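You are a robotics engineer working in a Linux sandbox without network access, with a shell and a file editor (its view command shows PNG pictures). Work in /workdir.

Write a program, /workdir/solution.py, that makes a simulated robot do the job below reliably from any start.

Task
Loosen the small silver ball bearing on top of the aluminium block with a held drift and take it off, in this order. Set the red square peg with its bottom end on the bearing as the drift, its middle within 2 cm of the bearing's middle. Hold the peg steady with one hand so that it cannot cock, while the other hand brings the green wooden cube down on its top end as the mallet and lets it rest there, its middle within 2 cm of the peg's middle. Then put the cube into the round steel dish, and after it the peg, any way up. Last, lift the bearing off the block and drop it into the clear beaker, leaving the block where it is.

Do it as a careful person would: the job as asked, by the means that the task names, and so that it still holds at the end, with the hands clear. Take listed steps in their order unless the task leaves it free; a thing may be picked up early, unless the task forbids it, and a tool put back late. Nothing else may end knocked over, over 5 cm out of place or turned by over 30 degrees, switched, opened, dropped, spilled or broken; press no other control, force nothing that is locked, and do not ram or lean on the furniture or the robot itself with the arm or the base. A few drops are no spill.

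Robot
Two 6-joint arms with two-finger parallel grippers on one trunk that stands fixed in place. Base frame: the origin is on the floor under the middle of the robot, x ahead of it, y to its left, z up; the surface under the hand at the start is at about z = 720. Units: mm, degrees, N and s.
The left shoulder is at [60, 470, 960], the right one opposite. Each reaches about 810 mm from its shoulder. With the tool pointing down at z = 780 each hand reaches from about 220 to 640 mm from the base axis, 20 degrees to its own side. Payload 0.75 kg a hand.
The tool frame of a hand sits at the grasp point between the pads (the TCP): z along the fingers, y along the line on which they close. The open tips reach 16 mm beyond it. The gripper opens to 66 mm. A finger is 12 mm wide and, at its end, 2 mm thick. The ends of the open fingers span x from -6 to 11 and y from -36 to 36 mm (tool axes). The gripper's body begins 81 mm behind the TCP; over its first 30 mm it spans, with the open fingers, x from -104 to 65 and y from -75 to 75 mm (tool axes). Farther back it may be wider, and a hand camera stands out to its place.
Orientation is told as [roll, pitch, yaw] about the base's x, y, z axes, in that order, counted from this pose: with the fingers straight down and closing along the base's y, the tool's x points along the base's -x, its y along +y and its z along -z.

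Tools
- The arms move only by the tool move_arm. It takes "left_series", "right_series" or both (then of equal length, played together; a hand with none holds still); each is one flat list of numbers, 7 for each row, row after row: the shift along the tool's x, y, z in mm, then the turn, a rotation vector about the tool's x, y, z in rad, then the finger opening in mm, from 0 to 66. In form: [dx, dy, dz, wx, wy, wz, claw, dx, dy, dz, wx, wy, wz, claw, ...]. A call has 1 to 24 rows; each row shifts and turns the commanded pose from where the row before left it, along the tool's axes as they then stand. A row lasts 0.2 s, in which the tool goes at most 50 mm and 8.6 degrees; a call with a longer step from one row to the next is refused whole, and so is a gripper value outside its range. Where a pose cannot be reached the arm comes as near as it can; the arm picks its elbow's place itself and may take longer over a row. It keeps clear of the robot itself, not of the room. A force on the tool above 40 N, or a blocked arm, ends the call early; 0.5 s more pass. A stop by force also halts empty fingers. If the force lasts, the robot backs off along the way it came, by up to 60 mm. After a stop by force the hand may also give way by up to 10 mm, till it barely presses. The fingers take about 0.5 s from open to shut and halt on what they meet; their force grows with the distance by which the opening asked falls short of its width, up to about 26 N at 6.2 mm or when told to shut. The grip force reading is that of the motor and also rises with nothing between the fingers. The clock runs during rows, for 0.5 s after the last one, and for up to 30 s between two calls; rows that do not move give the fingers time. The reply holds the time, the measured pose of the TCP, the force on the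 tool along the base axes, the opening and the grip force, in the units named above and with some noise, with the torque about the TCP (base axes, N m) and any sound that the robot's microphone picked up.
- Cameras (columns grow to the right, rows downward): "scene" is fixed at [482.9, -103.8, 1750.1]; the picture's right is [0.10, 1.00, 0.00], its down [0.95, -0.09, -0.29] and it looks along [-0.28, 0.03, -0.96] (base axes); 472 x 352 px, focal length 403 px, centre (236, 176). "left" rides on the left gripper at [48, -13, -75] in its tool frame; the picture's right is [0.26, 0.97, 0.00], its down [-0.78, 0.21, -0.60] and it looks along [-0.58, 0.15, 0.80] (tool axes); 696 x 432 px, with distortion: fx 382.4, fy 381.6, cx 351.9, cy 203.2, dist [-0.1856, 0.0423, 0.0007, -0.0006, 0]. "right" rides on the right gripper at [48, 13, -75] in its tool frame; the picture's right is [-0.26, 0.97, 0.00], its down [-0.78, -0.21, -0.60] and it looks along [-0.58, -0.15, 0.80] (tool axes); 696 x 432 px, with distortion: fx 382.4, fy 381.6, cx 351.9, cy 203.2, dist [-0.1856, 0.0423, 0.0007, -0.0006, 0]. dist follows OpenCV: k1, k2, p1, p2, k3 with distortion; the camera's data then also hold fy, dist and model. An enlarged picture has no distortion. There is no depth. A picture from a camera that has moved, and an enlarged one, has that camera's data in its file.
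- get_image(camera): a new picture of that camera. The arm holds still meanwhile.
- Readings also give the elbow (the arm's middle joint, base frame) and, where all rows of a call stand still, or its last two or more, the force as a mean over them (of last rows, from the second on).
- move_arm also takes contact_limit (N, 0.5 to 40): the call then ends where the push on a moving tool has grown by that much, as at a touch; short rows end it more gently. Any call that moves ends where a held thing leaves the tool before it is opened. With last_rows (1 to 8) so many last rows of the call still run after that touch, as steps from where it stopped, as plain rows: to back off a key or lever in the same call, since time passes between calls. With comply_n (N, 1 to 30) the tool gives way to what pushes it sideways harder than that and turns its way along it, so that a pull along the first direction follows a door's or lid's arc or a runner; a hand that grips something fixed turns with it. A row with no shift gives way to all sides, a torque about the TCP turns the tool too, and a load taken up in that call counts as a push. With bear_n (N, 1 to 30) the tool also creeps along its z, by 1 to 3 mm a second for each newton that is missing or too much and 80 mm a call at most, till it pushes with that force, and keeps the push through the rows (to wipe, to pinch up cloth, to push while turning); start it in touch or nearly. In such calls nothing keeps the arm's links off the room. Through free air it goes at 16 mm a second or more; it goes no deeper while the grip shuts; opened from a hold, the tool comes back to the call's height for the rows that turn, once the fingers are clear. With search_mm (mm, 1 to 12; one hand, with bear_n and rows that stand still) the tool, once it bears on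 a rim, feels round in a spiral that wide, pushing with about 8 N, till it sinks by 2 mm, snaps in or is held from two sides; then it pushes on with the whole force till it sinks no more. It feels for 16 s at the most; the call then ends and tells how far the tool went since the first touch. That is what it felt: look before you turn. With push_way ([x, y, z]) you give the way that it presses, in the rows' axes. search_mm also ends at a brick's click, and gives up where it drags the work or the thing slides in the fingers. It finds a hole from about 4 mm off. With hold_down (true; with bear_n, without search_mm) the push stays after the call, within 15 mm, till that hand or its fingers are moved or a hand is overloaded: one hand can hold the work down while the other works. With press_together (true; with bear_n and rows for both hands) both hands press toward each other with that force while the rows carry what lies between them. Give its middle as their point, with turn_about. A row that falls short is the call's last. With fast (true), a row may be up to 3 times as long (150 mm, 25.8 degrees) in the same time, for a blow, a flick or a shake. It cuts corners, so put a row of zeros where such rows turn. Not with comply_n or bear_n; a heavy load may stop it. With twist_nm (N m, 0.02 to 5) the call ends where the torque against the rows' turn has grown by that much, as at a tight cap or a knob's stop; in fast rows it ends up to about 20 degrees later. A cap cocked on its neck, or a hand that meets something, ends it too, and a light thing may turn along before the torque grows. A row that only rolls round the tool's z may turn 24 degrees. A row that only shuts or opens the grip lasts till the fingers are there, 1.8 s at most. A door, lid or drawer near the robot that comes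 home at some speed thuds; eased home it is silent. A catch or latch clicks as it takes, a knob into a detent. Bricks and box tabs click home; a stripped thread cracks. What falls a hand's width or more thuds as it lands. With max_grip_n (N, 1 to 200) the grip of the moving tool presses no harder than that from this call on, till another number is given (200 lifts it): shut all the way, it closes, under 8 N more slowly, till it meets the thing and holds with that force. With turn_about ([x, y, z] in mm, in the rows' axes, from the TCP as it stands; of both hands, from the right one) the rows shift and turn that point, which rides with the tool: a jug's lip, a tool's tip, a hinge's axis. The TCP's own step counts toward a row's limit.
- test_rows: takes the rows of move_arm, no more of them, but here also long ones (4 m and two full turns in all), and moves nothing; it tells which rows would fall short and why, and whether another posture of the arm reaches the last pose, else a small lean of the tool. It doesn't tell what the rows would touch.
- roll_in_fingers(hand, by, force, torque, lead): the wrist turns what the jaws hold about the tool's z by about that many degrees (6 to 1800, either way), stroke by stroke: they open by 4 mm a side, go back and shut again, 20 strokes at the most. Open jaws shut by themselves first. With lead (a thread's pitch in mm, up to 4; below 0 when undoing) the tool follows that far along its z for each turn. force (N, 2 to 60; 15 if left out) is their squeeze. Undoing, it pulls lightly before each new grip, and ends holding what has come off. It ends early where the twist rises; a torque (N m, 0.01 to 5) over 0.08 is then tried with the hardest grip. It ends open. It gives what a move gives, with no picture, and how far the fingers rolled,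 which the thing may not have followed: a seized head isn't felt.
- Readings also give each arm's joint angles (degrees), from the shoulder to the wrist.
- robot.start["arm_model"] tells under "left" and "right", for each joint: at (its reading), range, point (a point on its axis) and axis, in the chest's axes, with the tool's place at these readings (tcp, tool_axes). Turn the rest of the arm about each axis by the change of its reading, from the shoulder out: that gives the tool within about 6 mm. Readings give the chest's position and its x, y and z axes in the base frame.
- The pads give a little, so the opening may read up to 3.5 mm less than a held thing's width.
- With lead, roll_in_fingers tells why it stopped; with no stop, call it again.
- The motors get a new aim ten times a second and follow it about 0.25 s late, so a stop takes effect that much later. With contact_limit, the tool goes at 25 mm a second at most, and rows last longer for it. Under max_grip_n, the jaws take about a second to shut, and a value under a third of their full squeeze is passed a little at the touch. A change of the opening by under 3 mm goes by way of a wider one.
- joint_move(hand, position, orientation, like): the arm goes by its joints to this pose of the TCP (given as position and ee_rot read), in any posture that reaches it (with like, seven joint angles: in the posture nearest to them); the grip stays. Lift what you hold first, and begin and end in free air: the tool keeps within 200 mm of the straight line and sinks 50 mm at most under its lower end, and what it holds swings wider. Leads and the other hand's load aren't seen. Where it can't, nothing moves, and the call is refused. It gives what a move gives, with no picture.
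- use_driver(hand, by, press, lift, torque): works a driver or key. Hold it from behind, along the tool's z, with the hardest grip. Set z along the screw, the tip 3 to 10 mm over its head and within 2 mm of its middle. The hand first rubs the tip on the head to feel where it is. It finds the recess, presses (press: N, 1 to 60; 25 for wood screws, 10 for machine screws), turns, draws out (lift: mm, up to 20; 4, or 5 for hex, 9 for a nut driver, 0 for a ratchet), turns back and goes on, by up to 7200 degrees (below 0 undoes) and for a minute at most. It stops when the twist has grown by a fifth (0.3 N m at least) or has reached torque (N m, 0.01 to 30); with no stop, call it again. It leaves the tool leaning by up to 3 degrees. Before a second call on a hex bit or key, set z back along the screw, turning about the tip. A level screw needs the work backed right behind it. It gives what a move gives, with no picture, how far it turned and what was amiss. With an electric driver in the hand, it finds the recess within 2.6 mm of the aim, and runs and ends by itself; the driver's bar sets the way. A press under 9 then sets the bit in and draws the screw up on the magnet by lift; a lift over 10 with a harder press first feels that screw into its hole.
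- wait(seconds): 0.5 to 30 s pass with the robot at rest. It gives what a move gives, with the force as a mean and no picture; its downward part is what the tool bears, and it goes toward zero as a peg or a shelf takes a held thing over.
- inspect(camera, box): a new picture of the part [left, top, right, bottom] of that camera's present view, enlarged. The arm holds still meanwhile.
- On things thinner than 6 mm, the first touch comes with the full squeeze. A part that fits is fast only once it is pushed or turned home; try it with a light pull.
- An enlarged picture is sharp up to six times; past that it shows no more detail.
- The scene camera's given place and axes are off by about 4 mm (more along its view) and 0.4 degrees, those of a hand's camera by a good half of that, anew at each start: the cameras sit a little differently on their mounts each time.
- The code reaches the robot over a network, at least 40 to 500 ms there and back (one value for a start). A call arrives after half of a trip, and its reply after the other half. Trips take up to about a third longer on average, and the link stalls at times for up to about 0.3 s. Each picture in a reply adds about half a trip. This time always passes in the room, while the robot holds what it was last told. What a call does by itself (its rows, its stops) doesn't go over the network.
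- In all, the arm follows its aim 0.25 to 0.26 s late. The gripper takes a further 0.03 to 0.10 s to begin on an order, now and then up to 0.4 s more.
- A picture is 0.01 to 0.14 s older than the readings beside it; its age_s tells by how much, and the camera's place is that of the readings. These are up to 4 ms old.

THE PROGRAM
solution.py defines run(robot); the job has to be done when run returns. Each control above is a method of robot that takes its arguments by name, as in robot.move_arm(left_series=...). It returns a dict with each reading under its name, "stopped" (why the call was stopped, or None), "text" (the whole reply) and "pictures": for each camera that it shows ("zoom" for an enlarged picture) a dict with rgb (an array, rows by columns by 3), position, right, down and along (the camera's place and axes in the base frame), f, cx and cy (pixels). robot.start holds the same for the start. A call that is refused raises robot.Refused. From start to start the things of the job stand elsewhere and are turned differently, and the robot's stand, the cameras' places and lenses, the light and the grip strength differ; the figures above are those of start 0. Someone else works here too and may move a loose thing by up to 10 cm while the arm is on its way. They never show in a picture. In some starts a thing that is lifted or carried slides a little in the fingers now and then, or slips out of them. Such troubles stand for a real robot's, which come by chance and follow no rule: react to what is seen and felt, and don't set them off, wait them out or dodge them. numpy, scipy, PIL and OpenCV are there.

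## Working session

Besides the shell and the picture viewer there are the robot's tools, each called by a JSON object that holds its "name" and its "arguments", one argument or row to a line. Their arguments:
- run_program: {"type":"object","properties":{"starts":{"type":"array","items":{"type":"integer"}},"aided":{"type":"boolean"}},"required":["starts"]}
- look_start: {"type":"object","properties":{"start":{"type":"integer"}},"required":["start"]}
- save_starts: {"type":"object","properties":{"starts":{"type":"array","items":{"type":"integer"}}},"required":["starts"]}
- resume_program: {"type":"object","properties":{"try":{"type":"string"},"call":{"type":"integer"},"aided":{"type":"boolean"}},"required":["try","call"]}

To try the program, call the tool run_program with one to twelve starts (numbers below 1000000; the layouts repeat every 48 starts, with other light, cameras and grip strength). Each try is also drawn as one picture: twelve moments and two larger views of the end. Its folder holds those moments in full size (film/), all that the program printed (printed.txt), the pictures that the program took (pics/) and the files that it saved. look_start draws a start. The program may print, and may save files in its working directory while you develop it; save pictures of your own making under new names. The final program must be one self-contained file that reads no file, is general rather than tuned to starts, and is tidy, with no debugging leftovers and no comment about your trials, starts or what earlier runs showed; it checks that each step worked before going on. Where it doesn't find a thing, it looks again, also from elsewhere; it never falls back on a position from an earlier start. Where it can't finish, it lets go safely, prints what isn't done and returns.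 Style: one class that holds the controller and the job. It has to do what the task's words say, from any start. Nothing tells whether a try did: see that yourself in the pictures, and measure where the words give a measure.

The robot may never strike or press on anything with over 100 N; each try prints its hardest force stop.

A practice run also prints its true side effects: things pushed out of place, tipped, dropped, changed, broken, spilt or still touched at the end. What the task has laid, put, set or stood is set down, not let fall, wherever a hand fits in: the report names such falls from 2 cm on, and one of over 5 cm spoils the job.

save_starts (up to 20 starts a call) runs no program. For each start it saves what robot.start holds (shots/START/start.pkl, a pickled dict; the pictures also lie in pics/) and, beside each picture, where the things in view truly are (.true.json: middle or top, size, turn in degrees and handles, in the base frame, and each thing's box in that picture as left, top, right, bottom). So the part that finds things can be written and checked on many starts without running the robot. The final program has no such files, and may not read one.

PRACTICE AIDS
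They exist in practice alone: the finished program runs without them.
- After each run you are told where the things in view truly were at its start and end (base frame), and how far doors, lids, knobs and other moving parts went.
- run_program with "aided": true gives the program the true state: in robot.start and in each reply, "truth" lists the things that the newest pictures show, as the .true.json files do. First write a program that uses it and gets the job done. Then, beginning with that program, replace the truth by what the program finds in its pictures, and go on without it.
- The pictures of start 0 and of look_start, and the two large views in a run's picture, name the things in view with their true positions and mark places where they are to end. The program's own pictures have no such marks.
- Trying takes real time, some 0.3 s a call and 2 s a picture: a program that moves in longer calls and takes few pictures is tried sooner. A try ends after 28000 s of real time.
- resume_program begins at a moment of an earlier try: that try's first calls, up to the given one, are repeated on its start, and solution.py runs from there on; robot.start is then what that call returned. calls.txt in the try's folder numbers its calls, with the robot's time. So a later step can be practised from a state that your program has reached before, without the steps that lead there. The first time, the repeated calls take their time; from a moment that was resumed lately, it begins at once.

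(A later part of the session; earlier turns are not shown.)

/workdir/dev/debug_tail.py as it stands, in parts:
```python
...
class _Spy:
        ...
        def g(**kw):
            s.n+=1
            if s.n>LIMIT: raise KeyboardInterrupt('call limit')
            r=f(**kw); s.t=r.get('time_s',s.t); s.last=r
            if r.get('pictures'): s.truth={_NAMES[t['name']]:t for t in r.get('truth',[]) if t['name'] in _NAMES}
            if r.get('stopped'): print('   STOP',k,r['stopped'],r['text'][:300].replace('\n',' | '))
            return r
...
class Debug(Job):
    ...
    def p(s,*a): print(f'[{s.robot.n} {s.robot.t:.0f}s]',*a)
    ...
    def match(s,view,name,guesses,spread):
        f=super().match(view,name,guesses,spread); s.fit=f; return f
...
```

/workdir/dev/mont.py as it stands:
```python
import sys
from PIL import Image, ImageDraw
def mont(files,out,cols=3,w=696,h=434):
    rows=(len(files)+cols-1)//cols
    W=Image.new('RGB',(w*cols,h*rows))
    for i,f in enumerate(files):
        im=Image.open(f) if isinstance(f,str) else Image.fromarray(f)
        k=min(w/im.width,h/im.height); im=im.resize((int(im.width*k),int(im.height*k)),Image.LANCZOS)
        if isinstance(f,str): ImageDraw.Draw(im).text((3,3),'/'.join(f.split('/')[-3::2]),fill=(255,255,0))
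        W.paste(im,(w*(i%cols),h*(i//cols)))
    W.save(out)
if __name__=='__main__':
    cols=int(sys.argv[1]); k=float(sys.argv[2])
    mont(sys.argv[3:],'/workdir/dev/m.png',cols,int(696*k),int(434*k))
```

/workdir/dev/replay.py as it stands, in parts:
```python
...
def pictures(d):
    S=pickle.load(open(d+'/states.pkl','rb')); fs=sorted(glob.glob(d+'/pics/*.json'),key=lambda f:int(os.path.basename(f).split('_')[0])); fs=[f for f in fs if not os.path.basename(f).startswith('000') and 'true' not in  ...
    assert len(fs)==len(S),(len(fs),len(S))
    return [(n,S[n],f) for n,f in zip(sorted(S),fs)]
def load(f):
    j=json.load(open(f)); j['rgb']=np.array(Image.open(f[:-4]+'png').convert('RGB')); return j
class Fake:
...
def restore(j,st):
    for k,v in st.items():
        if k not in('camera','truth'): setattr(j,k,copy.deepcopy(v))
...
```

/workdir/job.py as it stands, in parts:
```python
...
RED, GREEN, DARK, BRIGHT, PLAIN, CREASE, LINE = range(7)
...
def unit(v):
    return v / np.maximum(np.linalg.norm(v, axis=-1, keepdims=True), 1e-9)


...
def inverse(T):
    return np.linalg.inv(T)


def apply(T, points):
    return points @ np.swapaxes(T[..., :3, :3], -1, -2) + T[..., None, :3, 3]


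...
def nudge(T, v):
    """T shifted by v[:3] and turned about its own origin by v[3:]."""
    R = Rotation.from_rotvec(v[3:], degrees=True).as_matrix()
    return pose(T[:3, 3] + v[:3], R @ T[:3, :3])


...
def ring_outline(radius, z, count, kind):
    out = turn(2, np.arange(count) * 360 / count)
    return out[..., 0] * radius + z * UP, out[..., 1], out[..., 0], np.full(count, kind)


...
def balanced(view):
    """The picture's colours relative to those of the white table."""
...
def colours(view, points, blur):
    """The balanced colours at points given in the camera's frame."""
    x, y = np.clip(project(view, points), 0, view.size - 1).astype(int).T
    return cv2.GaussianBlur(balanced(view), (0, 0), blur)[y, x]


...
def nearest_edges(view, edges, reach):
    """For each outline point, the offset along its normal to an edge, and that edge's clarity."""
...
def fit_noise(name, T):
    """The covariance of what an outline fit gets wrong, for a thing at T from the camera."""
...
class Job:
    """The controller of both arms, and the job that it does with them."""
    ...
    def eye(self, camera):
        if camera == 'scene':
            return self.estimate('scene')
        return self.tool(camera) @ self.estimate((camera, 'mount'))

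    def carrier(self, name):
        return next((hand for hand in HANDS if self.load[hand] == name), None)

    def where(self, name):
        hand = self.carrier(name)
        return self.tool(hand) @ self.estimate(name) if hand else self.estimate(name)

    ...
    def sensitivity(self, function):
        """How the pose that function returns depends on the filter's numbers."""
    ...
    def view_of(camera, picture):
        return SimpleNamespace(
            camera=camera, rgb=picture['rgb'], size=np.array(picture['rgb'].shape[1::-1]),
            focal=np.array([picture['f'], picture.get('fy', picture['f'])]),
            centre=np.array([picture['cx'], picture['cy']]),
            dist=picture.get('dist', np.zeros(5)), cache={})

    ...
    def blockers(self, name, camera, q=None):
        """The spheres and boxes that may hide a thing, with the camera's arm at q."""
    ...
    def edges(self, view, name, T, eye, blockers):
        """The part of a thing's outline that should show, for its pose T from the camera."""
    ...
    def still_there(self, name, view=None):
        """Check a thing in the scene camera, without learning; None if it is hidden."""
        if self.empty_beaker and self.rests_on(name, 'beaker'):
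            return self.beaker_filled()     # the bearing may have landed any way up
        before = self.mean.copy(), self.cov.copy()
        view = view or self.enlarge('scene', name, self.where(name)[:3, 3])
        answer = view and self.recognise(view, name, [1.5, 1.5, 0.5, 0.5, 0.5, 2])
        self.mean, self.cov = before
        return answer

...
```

```bash
cd /workdir; sed -i "s/if self.empty_beaker and self.rests_on(name, 'beaker'):/if name == 'bearing' and self.empty_beaker and self.rests_on(name, 'beaker'):/" job.py; for d in runs/017_*; do echo "== $d"; grep -E 'Setback|STOP|Traceback|Error|Not done|not clear|glance|find' $d/printed.txt | cut -c1-170 | sed 's/find scene/F/; s/\[ *[0-9. -]*\] \[/[/'| tr '\n' ';'; echo; done
```

```text
== runs/017_start150
[4 5s] F dish [0.77];[6 5s] F beaker [0.81];[12 5s] F block False [0, 0, 0, 0, 0];[20 14s] find left block [0, 0, 0.67, 0, 0];[22 14s] F peg [0.79];[24 14s] F cube [0.84];[25 14s] F bearing [0.78];[37 14s] F block False [0, 0, 0, 0, 0, 0];[46 41s] find left block False [0, 0, 0, 0, 0, 0];[53 41s] F block False [0, 0, 0, 0, 0, 0];[62 59s] find right block False [0, 0, 0, 0, 0, 0];[69 59s] F block False [0, 0, 0, 0, 0, 0];[78 78s] find left block False [0, 0, 0, 0, 0, 0];[86 89s] F block False [0, 0, 0, 0, 0, 0];[95 100s] find right block [0.64, 0.64, 0, 0, 0, 0];[99 111s] F bearing [0.77];[105 125s] glance cube 0.81/4, peg 0.83/2, dish 0.58/6, bloc! 0.44/1, bloc 0.62/1, beak 0.76/2;[140 199s] glance cube 0.80/4, peg 0.77/1, dish 0.59/6, bloc! 0.47/1, bloc 0.66/1, beak 0.76/2;[226 378s] glance cube 0.55/1, peg 0.84/3, dish 0.63/2, bloc! 0.43/1, bloc 0.56/3, beak 0.66/1;[262 458s] glance cube! 0.49/1, cube 0.67/1, peg 0.73/2, dish 0.57/3;[281 491s] glance cube 0.60/2, peg 0.73/2, dish 0.57/3, bloc! 0.48/1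, bloc 0.61/3;
== runs/017_start152
[8 5s] F dish [0.73, 0, 0, 0, 0];[10 5s] F beaker [0.76];[12 5s] F block [0.86];[14 5s] F peg [0.79];[16 5s] F cube [0.86];[17 5s] F bearing [0.86];[180 397s] F beaker [0.84];
== runs/017_start154
[4 5s] F dish [0.83];[6 5s] F beaker [0.8];[8 5s] F block [0.75];[10 5s] F peg [0.78];[12 5s] F cube [0.85];[13 5s] F bearing [0.85];[162 385s] F beaker [0.8];
== runs/017_start156
[8 5s] F dish [0.71, 0, 0, 0, 0];[10 5s] F beaker [0.81];[12 5s] F block [0.77];[14 5s] F peg [0.81];[20 5s] F cube [0.7, 0, 0, 0, 0];[21 5s] F bearing [0.78];[171 371s] F beaker [0.82];[198 414s] F beaker [0.82];
== runs/017_start158
[4 5s] F dish [0.78];[6 5s] F beaker [0.81];[8 5s] F block [0.81];[10 5s] F peg [0.9];[12 5s] F cube [0.84];[13 5s] F bearing [0.82];
== runs/017_start161
[8 6s] F dish [0.71, 0, 0, 0, 0];[10 6s] F beaker [0.83];[12 6s] F block [0.8];[14 6s] F peg [0.86];[16 6s] F cube [0.8];[17 6s] F bearing [0.83];[99 235s] glance dish! 0.30/6, dish 0.64/0, beak 0.75/1;[139 340s] glance cube 0.67/2, dish! 0.36/8, dish 0.59/0, beak 0.70/1;
== runs/017_start162
[5 6s] F dish [0.79];[7 6s] F beaker [0.79];[13 6s] F block [0.67, 0, 0.73, 0, 0];[16 6s] F peg [0.74, 0.75];[18 6s] F cube [0.84];[19 6s] F bearing [0.79];[139 312s] glance cube 0.61/1, peg 0.85/0, dish 0.58/4, bloc! 0.41/2, bloc 0.64/1, beak 0.75/1;[151 333s] glance cube! 0.16/2, cube 0.62/0, dish 0.58/2, bloc 0.51/1, beak 0.76/1;
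== runs/017_start164
[8 5s] F dish [0.73, 0, 0, 0, 0];[10 5s] F beaker [0.8];[12 5s] F block [0.88];[14 5s] F peg [0.83];[16 5s] F cube [0.87];[17 5s] F bearing [0.85];[132 279s] F cube False [0.84];[141 282s] find left cube False [0, 0, 0, 0, 0, 0];[142 282s] F cube False [0.84];[151 288s] find right cube False [0, 0, 0, 0, 0, 0];[152 288s] F cube False [0.84];[161 297s] find left cube False [0, 0, 0, 0, 0, 0];[163 307s] F cube False [0.84];[166 312s] find right cube [0.78];
== runs/017_start166
[4 5s] F dish [0.77];[6 5s] F beaker [0.84];[8 5s] F block [0.75];[10 5s] F peg [0.85];[12 5s] F cube [0.84];[13 5s] F bearing [0.79];[163 375s] F beaker [0.83];[182 408s] F beaker [0.8];
== runs/017_start49
[5 6s] F dish [0.81];[7 6s] F beaker [0.87];[13 6s] F block [0.61, 0, 0, 0, 0.71];[15 6s] F peg [0.85];[17 6s] F cube [0.83];[18 6s] F bearing [0.82];[217 430s] F cube [0.68, 0.69, 0, 0, 0, 0];
```

```bash
cd /workdir; export OMP_NUM_THREADS=1 OPENBLAS_NUM_THREADS=1; head -20 runs/017_start150/printed.txt | cut -c1-200; grep -n -B6 -A3 "132 279s" runs/017_start164/printed.txt | cut -c1-200; cat > dev/show.py <<'E'
from replay import *
from mont import mont
ims=[]
for a in sys.argv[1:]:
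    d,ns=a.split(':'); P={n:f for n,st,f in pictures('runs/'+d)}
    for n in eval('['+ns+']'):
        im=load(P[n])['rgb'].copy(); cv2.putText(im,f'{d[-3:]} {n}',(5,20),0,.6,(255,0,0),2); ims.append(im)
mont(ims,'/workdir/dev/m.png',4,472,352)
E
python3 dev/show.py 017_start150:7,8,9,10,11,12,25 017_start49:8,9,13,211 017_start164:132
```

```text
[4 5s] find scene dish [ 294.1 -147.4  741. ] [0.77]
[6 5s] find scene beaker [346.4 235.6 767.5] [0.81]
[12 5s] find scene block False [0, 0, 0, 0, 0]
[14 14s] look l  | fing 0.67/3, beak! 0.60/3 |  
[20 14s] find left block [388.6 -20.1 743. ] [0, 0, 0.67, 0, 0]
[22 14s] find scene peg [468.8  65.4 757.5] [0.79]
[24 14s] find scene cube [ 441.2 -224.4  740. ] [0.84]
[25 14s] find scene bearing [435.4 -12.6 723.5] [0.78]
[26 14s] look l  | fing 0.65/0, cube! 0.08/7, peg! 0.88/21, bloc 0.67/6, beak 0.61/8 |  pe[ 0 -1  1] be[ 11 -14 -45] cu[2 0 0] 
[27 14s] look r  | fing 0.92/4, cube 0.84/2, peg 0.71/1, bloc 0.67/11, beak! 0.31/1 |  pe[ 0 -2  0] be[ 10 -15 -45] cu[ 0 -2  0] 
[37 14s] find scene block False [0, 0, 0, 0, 0, 0]
[39 41s] look l  | fing 0.70/0, cube 0.82/5, peg 0.86/2, beak 0.66/1 |  pe[ 1 -3  0] be[ 11 -16 -45] cu[-1 -2  0] 
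[46 41s] find left block False [0, 0, 0, 0, 0, 0]
[53 41s] find scene block False [0, 0, 0, 0, 0, 0]
[55 59s] look r  | fing 0.94/0, cube 0.84/1, peg 0.71/0 |  pe[ 1 -2  0] be[ 11 -16 -45] cu[-1 -2  0] 
[62 59s] find right block False [0, 0, 0, 0, 0, 0]
[69 59s] find scene block False [0, 0, 0, 0, 0, 0]
[71 78s] look l  | fing 0.81/0, cube 0.82/1, peg 0.87/1, beak 0.74/2 |  pe[ 2 -2  0] be[ 12 -16 -45] cu[ 0 -2  0] 
[78 78s] find left block False [0, 0, 0, 0, 0, 0]
[86 89s] find scene block False [0, 0, 0, 0, 0, 0]
51-[113 231s] look r dish | cube 0.83/0 |  pe[ 3 -2  0]t1 be[2 0 0] cu[ 3 -1  0]t4 grip [ 3.6  0.2 17.4][-148.2]
52-[118 242s]   lower 4 [ 1.3  0.5 -0.5 -0.  -0.  -0.4] [0.0, -0.7, 3.6]
53-[119 242s] look r  | cube 0.83/0 |  pe[ 3 -2 -1]t1 be[2 0 0] cu[3 0 0]t1 grip [ 3.6  0.2 17.4][-148.]
54-[121 250s] look r cube | fing 0.80/0, cube 0.85/1, beak! 0.53/3 |  pe[ 3 -2 -1]t1 be[2 0 0] cu[3 0 0] 
55-[121 250s]   off [-11.1  22.3  13. ] {'cube': ([293.0, -117.0, 754.0], 0), 'dish': ([304.0, -139.0, 741.0], 0)}
56-[126 264s] look l peg | fing 0.94/2, peg 0.82/1, cube 0.75/2, bloc 0.62/0 |  pe[ 2 -2  1] be[2 0 0] cu[3 0 0] 
57:[132 279s] find scene cube False [0.84]
58-[134 282s] look l  | fing 0.77/0, peg 0.87/2, bloc 0.72/1 |  pe[ 2 -2  1] be[2 0 0] 
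59-[141 282s] find left cube False [0, 0, 0, 0, 0, 0]
60-[142 282s] find scene cube False [0.84]
```

View /workdir/dev/m.png

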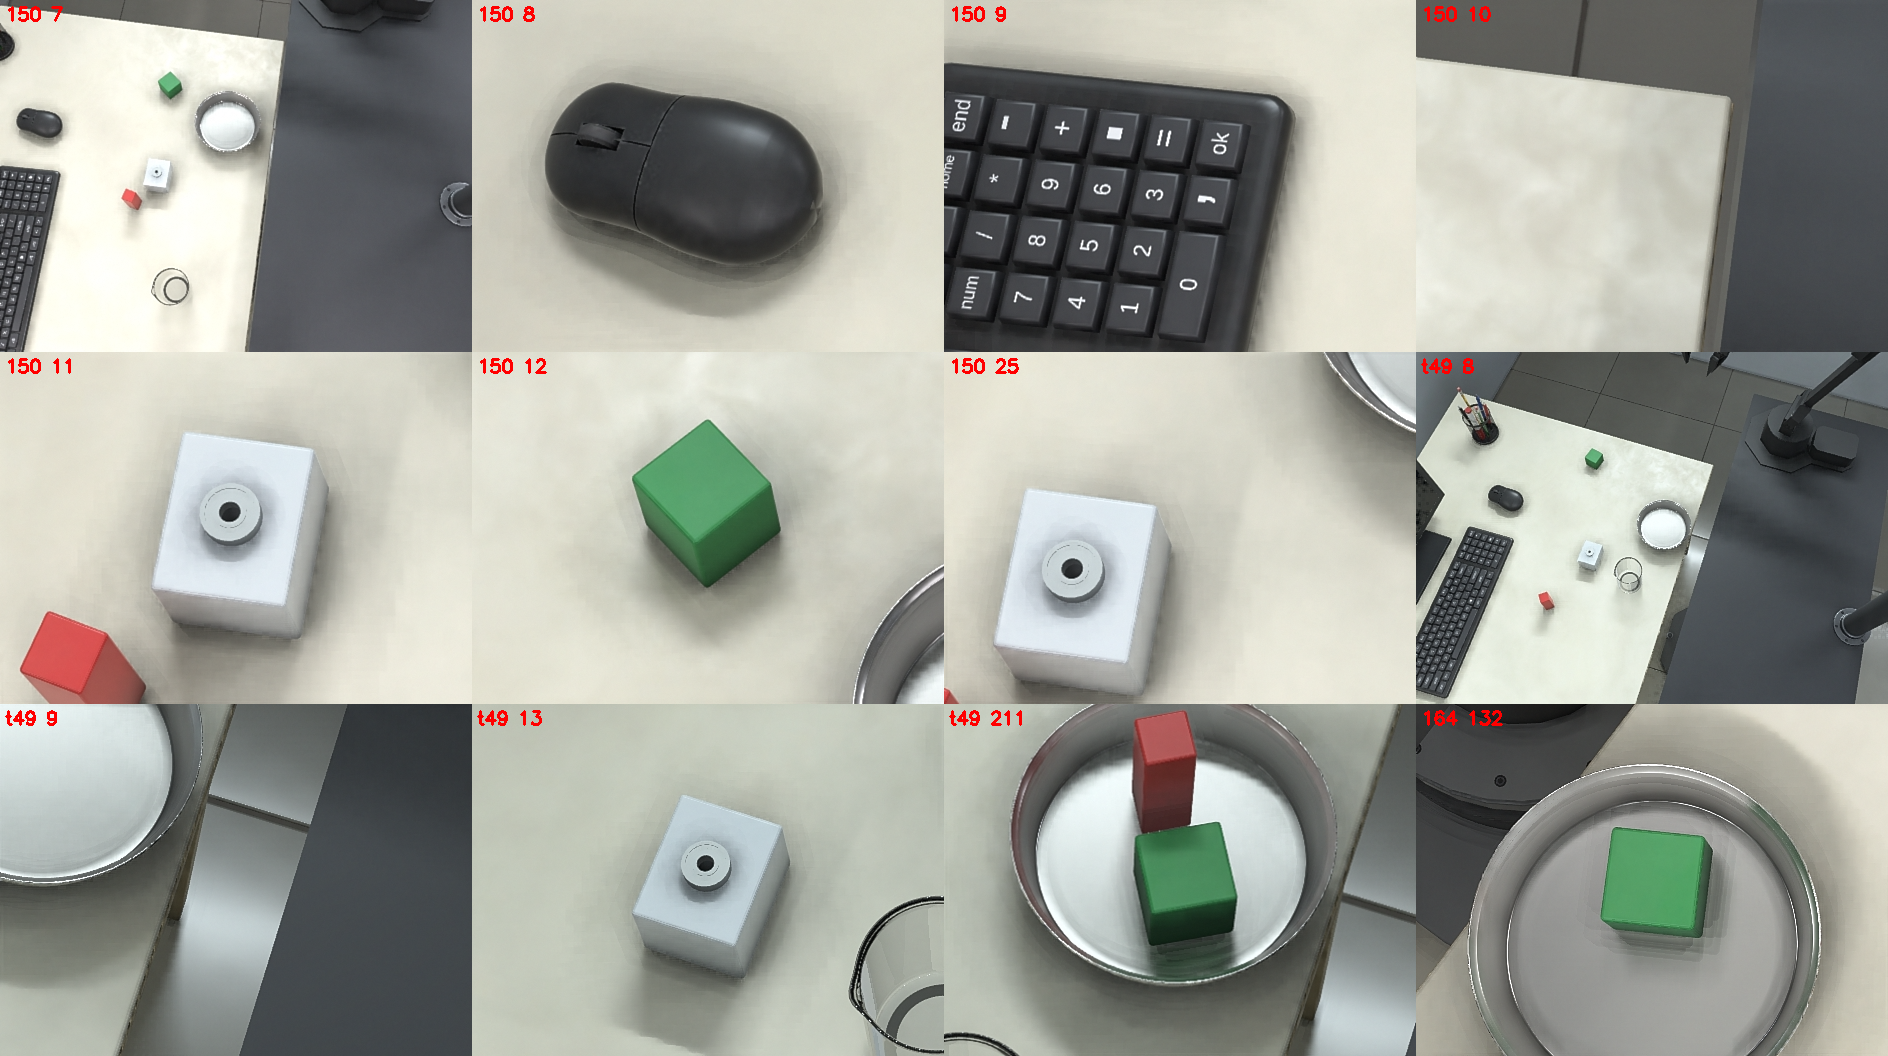

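```bash
cd /workdir; export OMP_NUM_THREADS=1 OPENBLAS_NUM_THREADS=1; cat > dev/tblock.py <<'E'
from replay import *
import collections
rows=collections.defaultdict(list); col=collections.defaultdict(list)
for d in sorted(glob.glob('runs/01[4567]_*')):
    try: P=pictures(d)
    except AssertionError as e: print(d,'skip'); continue
    j=Job(Fake(d)); good=[p for p in P if 30<p[0] and 'block' in p[1]['base']]
    if d.endswith('016_start49') or d.endswith('015_start107'): continue
    ref=[p for p in P if p[0]>(120 if d.endswith('150') else 50)][0][1]
    for n,st,f in P:
        if n>260: break
        h=st['camera']
        if h=='scene' and n<30:
            restore(j,ref); j.q=st['q']; j.load=st['load']
            for nm in('peg','cube'): j.base.pop(nm,None)
        elif h!='scene' and n>(110 if d.endswith('150') else 20) and 'block' in st['base']: restore(j,st)
        else: continue
        view=j.view_of(h,load(f)); eye=j.eye(h); g=inverse(eye)@j.where('block')
        if g[2,3]<30: continue
        bl=j.blockers('block',h); e=j.edges(view,'block',g,eye,bl)
        if e.share<.7: continue
        fit=j.match(view,'block',[g],np.diag(np.square([3,3,3,1,1,1])))
        if not fit: continue
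        e=j.edges(view,'block',fit.pose,eye,bl); slack=max(.8,e.scale*.3)
        off,cl=nearest_edges(view,e,np.ceil(max(2*slack,min(e.scale,3))+.5)); ag=cl*np.exp(-.5*(off/slack)**2)
        z=e.points[:,2]; cr=e.kinds==CREASE
        key=('scene' if h=='scene' else 'hand')+('Z' if view.focal[0]>600 else '')
        cls=[(z>21)&~cr,(z>21)&cr,(np.abs(z)<=21)&~cr,(np.abs(z)<=21)&cr,z<-21]
        rows[key].append([ag[c].mean() if c.any() else np.nan for c in cls]+[fit.quality,ag[z>-21].sum()/((z>-21).sum()+3),ag.sum()/(len(ag)+3),ag[(z>21)|~cr].sum()/(((z>21)|~cr).sum()+3)])
        top=np.median(colours(view,apply(fit.pose,ring_outline(20,23,16,PLAIN)[0]),1),0); out=np.median(colours(view,apply(fit.pose,ring_outline(75,-23,32,PLAIN)[0]),1),0)
        col[key].append([top.mean(),top[2]-top[0],top[2]/top[0]-out[2]/out[0]])
np.set_printoptions(precision=2)
print('topsil topcrease vertsil vertcrease bottom | now nobottom all novertcrease')
for k,r in rows.items():
    print(k,len(r)); print(np.nanpercentile(r,[0,5,25,50,90],axis=0)); print(np.percentile(col[k],[0,5,50,100],axis=0).T)
E
python3 dev/tblock.py
```

```text
Traceback (most recent call last):
  File "/workdir/dev/tblock.py", line 20, in <module>
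    bl=j.blockers('block',h); e=j.edges(view,'block',g,eye,bl)
  File "/workdir/job.py", line 650, in blockers
    boxes.append((self.load[hand], T @ self.estimate(self.load[hand])))
                                       ~~~~~~~~~~~~~^^^^^^^^^^^^^^^^^
  File "/workdir/job.py", line 494, in estimate
    return nudge(self.base[key], self.mean[self.slot[key]])
                 ~~~~~~~~~^^^^^
KeyError: 'peg'
```

```bash
cd /workdir; export OMP_NUM_THREADS=1 OPENBLAS_NUM_THREADS=1; sed -i "s/j.load=st\['load'\]/j.load=dict.fromkeys(HANDS)/" dev/tblock.py; time python3 dev/tblock.py
```

```text
Traceback (most recent call last):
  File "/workdir/dev/tblock.py", line 9, in <module>
    ref=[p for p in P if p[0]>(120 if d.endswith('150') else 50)][0][1]
        ~~~~~~~~~~~~~~~~~~~~~~~~~~~~~~~~~~~~~~~~~~~~~~~~~~~~~~~~~^^^
IndexError: list index out of range

real	0m31.075s
user	0m20.233s
sys	0m5.360s
```

```bash
cd /workdir; export OMP_NUM_THREADS=1 OPENBLAS_NUM_THREADS=1; sed -i "s/    ref=\[p/    if len(P)<40: continue\n    ref=[p/" dev/tblock.py; time python3 dev/tblock.py
```

```text
topsil topcrease vertsil vertcrease bottom | now nobottom all novertcrease
scene 126
[[0.74 0.39 0.25 0.   0.23 0.44 0.55 0.48 0.51]
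 [0.81 0.43 0.47 0.   0.26 0.53 0.6  0.53 0.59]
 [0.87 0.92 0.64 0.01 0.51 0.68 0.63 0.65 0.7 ]
 [0.89 0.94 0.74 0.04 0.7  0.74 0.74 0.74 0.75]
 [0.93 0.96 0.87 0.26 0.91 0.84 0.82 0.81 0.84]]
[[0.76 0.93 0.98 1.03]
 [0.08 0.09 0.13 0.15]
 [0.08 0.11 0.14 0.18]]
sceneZ 45
[[0.8  0.77 0.41 0.   0.33 0.57 0.61 0.53 0.6 ]
 [0.86 0.82 0.48 0.   0.52 0.67 0.62 0.64 0.69]
 [0.9  0.85 0.65 0.01 0.68 0.73 0.67 0.7  0.75]
 [0.93 0.87 0.75 0.09 0.77 0.77 0.74 0.75 0.78]
 [0.95 0.89 0.87 0.42 0.9  0.86 0.84 0.86 0.86]]
[[0.94 0.96 1.   1.01]
 [0.09 0.1  0.14 0.15]
 [0.11 0.13 0.17 0.18]]
hand 225
[[0.   0.11 0.06 0.   0.1  0.06 0.09 0.09 0.09]
 [0.55 0.34 0.33 0.   0.42 0.55 0.47 0.54 0.55]
 [0.79 0.61 0.55 0.06 0.55 0.62 0.59 0.61 0.62]
 [0.84 0.8  0.74 0.14 0.64 0.68 0.69 0.67 0.7 ]
 [0.91 0.89 0.88 0.62 0.83 0.77 0.79 0.77 0.79]]
[[ 0.56  0.63  0.94  1.11]
 [-0.08  0.01  0.1   0.16]
 [-0.07  0.03  0.12  0.56]]
handZ 12
[[0.66 0.53 0.64 0.01 0.07 0.54 0.57 0.52 0.56]
 [0.67 0.54 0.66 0.01 0.16 0.56 0.59 0.54 0.57]
 [0.85 0.59 0.74 0.13 0.29 0.58 0.63 0.58 0.6 ]
 [0.9  0.74 0.76 0.29 0.39 0.62 0.69 0.61 0.63]
 [0.93 0.81 0.9  0.5  0.6  0.73 0.75 0.67 0.74]]
[[0.79 0.81 1.03 1.07]
 [0.08 0.09 0.14 0.15]
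 [0.11 0.12 0.14 0.16]]
real	2m5.042s
user	1m30.147s
sys	0m15.397s
```

```bash
cd /workdir; export OMP_NUM_THREADS=1 OPENBLAS_NUM_THREADS=1; cat > dev/t164.py <<'E'
from replay import *
from mont import mont
ims=[]
for d,ns in (('runs/017_start164',(131,132)),('runs/017_start49',(209,210,211))):
    P={n:(st,f) for n,st,f in pictures(d)}; j=Job(Fake(d))
    for n in ns:
        st,f=P[n]; restore(j,P[ns[0]][0]); view=j.view_of('scene',load(f))
        m=Job.match; log=[]
        def mm(*a):
            r=m(j,*a); log.append(r); return r
        j.match=mm
        r=j.still_there('cube',view); fit=log[-1] if log else None
        print(d,n,r,j.where('cube')[:3,3],st['truth'].get('cube',{}).get('centre'),fit and (round(fit.quality,2),round(fit.surprise),fit.nudge,fit.edges.share),j.mean[j.slot['scene']],np.sqrt(j.cov.diagonal()[j.slot['scene']]))
        im=view.rgb.copy()
        if fit:
            for q in fit.edges.pixels: cv2.circle(im,tuple(q.round().astype(int)),1,(255,0,255),-1)
        ims.append(im)
mont(ims,'/workdir/dev/m.png',3,472,352)
E
python3 dev/t164.py
```

```text
runs/017_start164 131 False [ 296.  -117.2  754.2] [293.0, -117.0, 754.0] (np.float64(0.83), 43, array([-1.5, -1.8, -1.1,  4.6, -6. ,  1.1]), np.float64(1.0)) [-0.3 -1.6 -1.6  0.1  0.2  0.1] [4.  3.9 3.1 0.2 0.2 0.3]
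runs/017_start164 132 False [ 296.  -117.2  754.2] [293.0, -117.0, 754.0] (np.float64(0.81), 38, array([-0.5, -2.4, -6.2,  4.7, -5.3,  1.1]), np.float64(1.0)) [-0.3 -1.6 -1.6  0.1  0.2  0.1] [4.  3.9 3.1 0.2 0.2 0.3]
runs/017_start49 209 True [ 301.3 -124.4  754.2] [296.0, -126.0, 754.0] (np.float64(0.74), 1, array([ -0.1,   0.4, -12.1,   0.3,   0.1,   0.6]), np.float64(0.9523809523809523)) [-0.6  0.  -0.7 -0.3  0.2  0. ] [4.2 4.  4.1 0.2 0.2 0.3]
runs/017_start49 210 False [ 301.3 -124.4  754.2] [296.0, -126.0, 754.0] (np.float64(0.49), 19, array([ 1.7,  0.1, -7.7,  1.4,  4.8, -0.8]), np.float64(1.0)) [-0.6  0.  -0.7 -0.3  0.2  0. ] [4.2 4.  4.1 0.2 0.2 0.3]
runs/017_start49 211 False [ 301.3 -124.4  754.2] [296.0, -126.0, 754.0] (np.float64(0.5), 19, array([ 1.6,  0.1, -8.5,  1.4,  4.9, -0.7]), np.float64(1.0)) [-0.6  0.  -0.7 -0.3  0.2  0. ] [4.2 4.  4.1 0.2 0.2 0.3]
```

View /workdir/dev/m.png

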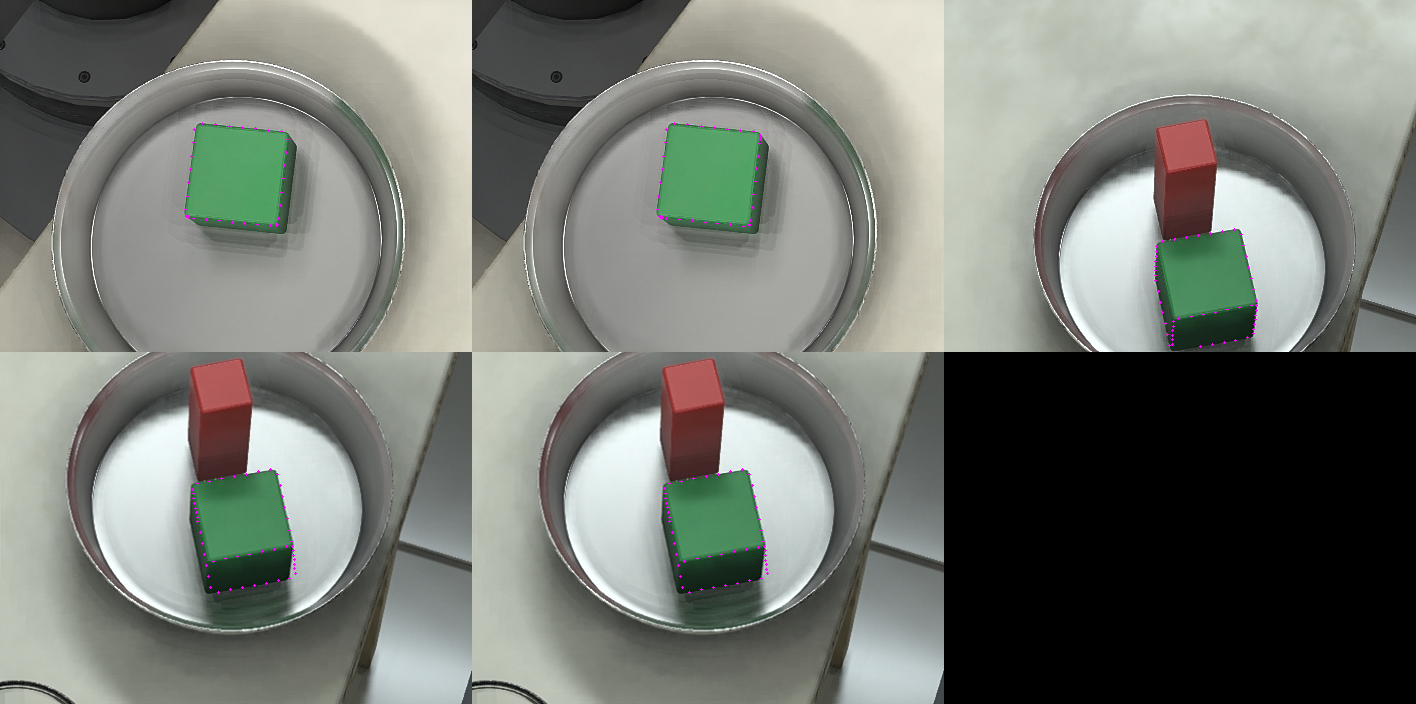

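```bash
cd /workdir; export OMP_NUM_THREADS=1 OPENBLAS_NUM_THREADS=1; cat > dev/tchroma.py <<'E'
from replay import *
import job, collections
old=job.slopes
def mk(eps):
    def slopes(view,blur):
        blur=round(blur*4)/4
        if blur not in view.cache:
            r,g,b=cv2.split(balanced(view)); I=(r+g+b)/3; k=(0.55+eps)/(I+eps)
            ch=cv2.GaussianBlur(np.dstack([I,2*(b-r),k*(r-(g+b)/2),k*(1.5*g-0.75*(r+b))]),(0,0),blur)
            gy,gx=np.gradient(2.5*blur*ch,axis=(0,1)); xy,xx=np.gradient(blur*gx[...,0])
            view.cache[blur]=gx,gy,np.dstack([xx,xy,np.gradient(blur*gy[...,0],axis=0)])
        return view.cache[blur]
    return slopes
V=[old,mk(.3),mk(.12)]
rows=collections.defaultdict(list)
for d in sys.argv[2:]:
    P=pictures(d); j=Job(Fake(d))
    for i,(n,st,f) in enumerate(P):
        if n<22 or n>240: continue
        h=st['camera']; pic=None
        for name in('cube','peg'):
            restore(j,st)
            if name not in j.base or j.carrier(name) not in (None,h): continue
            eye=j.eye(h); rel=lambda: inverse(j.eye(h))@j.where(name); g=rel()
            if g[2,3]<30: continue
            pic=pic or load(f); view=j.view_of(h,pic); bl=j.blockers(name,h); e=j.edges(view,name,g,eye,bl)
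            if e.share<.5 or e.count<14: continue
            J=j.sensitivity(rel); sp=J@j.cov@J.T+fit_noise(name,g)+np.diag(np.square([1,1,1,.5,.5,.5]))
            o=[]
            for v in V:
                job.slopes=v; view.cache={}; fit=j.match(view,name,[g],sp)
                o.append([fit.quality,fit.surprise,fit.nudge[:3]@unit(g[:3,3])/np.linalg.norm(g[:3,3])*100,np.linalg.norm(np.cross(fit.nudge[:3],unit(g[:3,3]))),np.linalg.norm(fit.nudge[3:])] if fit else [np.nan]*5)
            key=name,('held' if j.carrier(name) else 'scene'+('Z' if view.focal[0]>600 else '') if h=='scene' else 'near' if g[2,3]<220 else 'far')
            rows[key].append(o)
pickle.dump(dict(rows),open(sys.argv[1],'wb'))
E
python3 dev/tchroma.py dev/c0.pkl runs/017_start{49,152,154,156,158} & python3 dev/tchroma.py dev/c1.pkl runs/017_start{161,162,164,166} runs/016_start103; wait; cat > dev/tchroma2.py <<'E'
import pickle,numpy as np
np.set_printoptions(precision=2,suppress=True,linewidth=200)
a,b=[pickle.load(open(f'dev/c{i}.pkl','rb')) for i in (0,1)]
for k in sorted(a):
    r=np.array(a[k]+b.get(k,[])); print(k,len(r))
    for v in range(r.shape[1]):
        x=r[:,v]; print('   q',np.nanpercentile(x[:,0],[1,10,50]),'surp',np.nanpercentile(x[:,1],[50,90,99]),'depth%',np.nanpercentile(x[:,2],[5,50,95]),'side',np.nanpercentile(x[:,3],[50,95]),'ang',np.nanpercentile(x[:,4],[50,95]))
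E
python3 dev/tchroma2.py
```

```text
('cube', 'far') 29
   q [0.49 0.61 0.8 ] surp [0.99 3.12 4.27] depth% [-1.17 -0.17  0.98] side [ 1.53 17.24] ang [0.91 2.69]
   q [0.61 0.75 0.84] surp [1.33 3.33 6.21] depth% [-0.69  0.11  1.57] side [ 1.51 17.34] ang [1.04 2.76]
   q [0.67 0.78 0.84] surp [1.38 3.69 6.64] depth% [-0.68  0.15  1.69] side [ 1.5  17.37] ang [1.12 2.84]
('cube', 'held') 83
   q [0.32 0.74 0.79] surp [ 0.48  4.69 37.69] depth% [-0.44  0.05  1.86] side [0.16 2.69] ang [0.59 2.92]
   q [0.32 0.73 0.79] surp [ 0.6   4.73 37.86] depth% [-0.52  0.14  2.06] side [0.15 2.7 ] ang [0.78 2.98]
   q [0.31 0.7  0.77] surp [ 0.64  4.4  38.51] depth% [-0.56  0.18  2.2 ] side [0.18 2.51] ang [0.83 2.98]
('cube', 'near') 106
   q [0.71 0.78 0.85] surp [0.8  2.72 4.74] depth% [-1.36 -0.36  0.68] side [0.32 2.41] ang [0.75 1.95]
   q [0.72 0.75 0.82] surp [0.81 2.91 5.01] depth% [-1.28 -0.22  0.81] side [0.33 2.34] ang [0.76 1.95]
   q [0.66 0.72 0.81] surp [0.87 3.01 4.82] depth% [-1.38 -0.16  0.86] side [0.33 2.34] ang [0.79 2.  ]
('cube', 'scene') 65
   q [0.6  0.69 0.81] surp [1.75 4.2  5.32] depth% [-1.16  0.31  1.17] side [1.51 3.16] ang [0.92 1.59]
   q [0.74 0.79 0.85] surp [1.82 3.29 4.18] depth% [-1.18  0.12  1.12] side [1.52 2.8 ] ang [0.88 1.76]
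   q [0.76 0.8  0.86] surp [1.64 3.02 4.28] depth% [-1.35  0.06  1.14] side [1.46 2.9 ] ang [0.79 1.65]
('cube', 'sceneZ') 51
   q [0.54 0.63 0.78] surp [ 1.44 19.37 37.94] depth% [-1.4  -0.89 -0.24] side [0.84 2.3 ] ang [0.72 5.68]
   q [0.63 0.67 0.84] surp [ 1.43 18.98 36.11] depth% [-1.42 -0.9  -0.33] side [0.83 2.14] ang [0.59 6.49]
   q [0.64 0.69 0.85] surp [ 1.39 17.27 35.49] depth% [-1.42 -0.93 -0.35] side [0.83 2.11] ang [0.56 6.4 ]
('peg', 'far') 39
   q [0.55 0.74 0.83] surp [1.63 3.41 4.07] depth% [-1.35 -0.25  0.84] side [1.02 5.9 ] ang [1.51 2.29]
   q [0.66 0.77 0.81] surp [2.46 5.4  8.4 ] depth% [-1.06  0.17  1.85] side [0.94 6.02] ang [1.71 3.11]
   q [0.68 0.75 0.81] surp [ 2.7   7.45 27.53] depth% [-1.01  0.34  2.34] side [0.98 6.21] ang [1.83 5.49]
('peg', 'held') 80
   q [0.61 0.77 0.83] surp [ 0.3   1.32 14.02] depth% [-0.46  0.17  2.09] side [0.14 1.23] ang [0.62 1.69]
   q [0.57 0.72 0.82] surp [ 0.43  2.84 14.67] depth% [-0.22  0.48  2.62] side [0.22 1.43] ang [0.71 2.69]
   q [0.55 0.68 0.79] surp [ 0.52  3.68 14.89] depth% [-0.23  0.52  2.44] side [0.24 1.23] ang [0.82 2.73]
('peg', 'near') 146
   q [0.64 0.77 0.86] surp [ 0.8   2.57 10.92] depth% [-1.28  0.04  1.11] side [0.55 2.51] ang [0.92 2.1 ]
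   q [0.59 0.74 0.83] surp [ 1.15  3.47 11.  ] depth% [-0.96  0.58  1.86] side [0.57 2.58] ang [1.06 2.62]
   q [0.57 0.71 0.82] surp [ 1.18  3.55 11.  ] depth% [-0.87  0.7   1.92] side [0.61 2.48] ang [1.09 2.7 ]
('peg', 'scene') 65
   q [0.62 0.73 0.84] surp [1.68 5.42 6.74] depth% [-0.83  0.05  0.71] side [1.52 2.87] ang [1.17 2.71]
   q [0.54 0.73 0.81] surp [2.1  6.04 9.13] depth% [-0.74  0.15  0.99] side [1.6  3.12] ang [1.51 3.06]
   q [0.64 0.71 0.81] surp [2.42 5.95 9.51] depth% [-0.77  0.17  0.97] side [1.78 3.13] ang [1.58 3.14]
('peg', 'sceneZ') 56
   q [0.71 0.74 0.8 ] surp [1.57 2.61 3.02] depth% [-1.13 -0.65 -0.04] side [0.74 1.64] ang [1.39 2.25]
   q [0.73 0.75 0.8 ] surp [1.43 2.68 3.4 ] depth% [-0.97 -0.41  0.09] side [0.75 1.71] ang [1.41 2.32]
   q [0.74 0.76 0.8 ] surp [1.41 2.61 3.68] depth% [-1.1  -0.38  0.11] side [0.76 1.72] ang [1.41 2.33]
```

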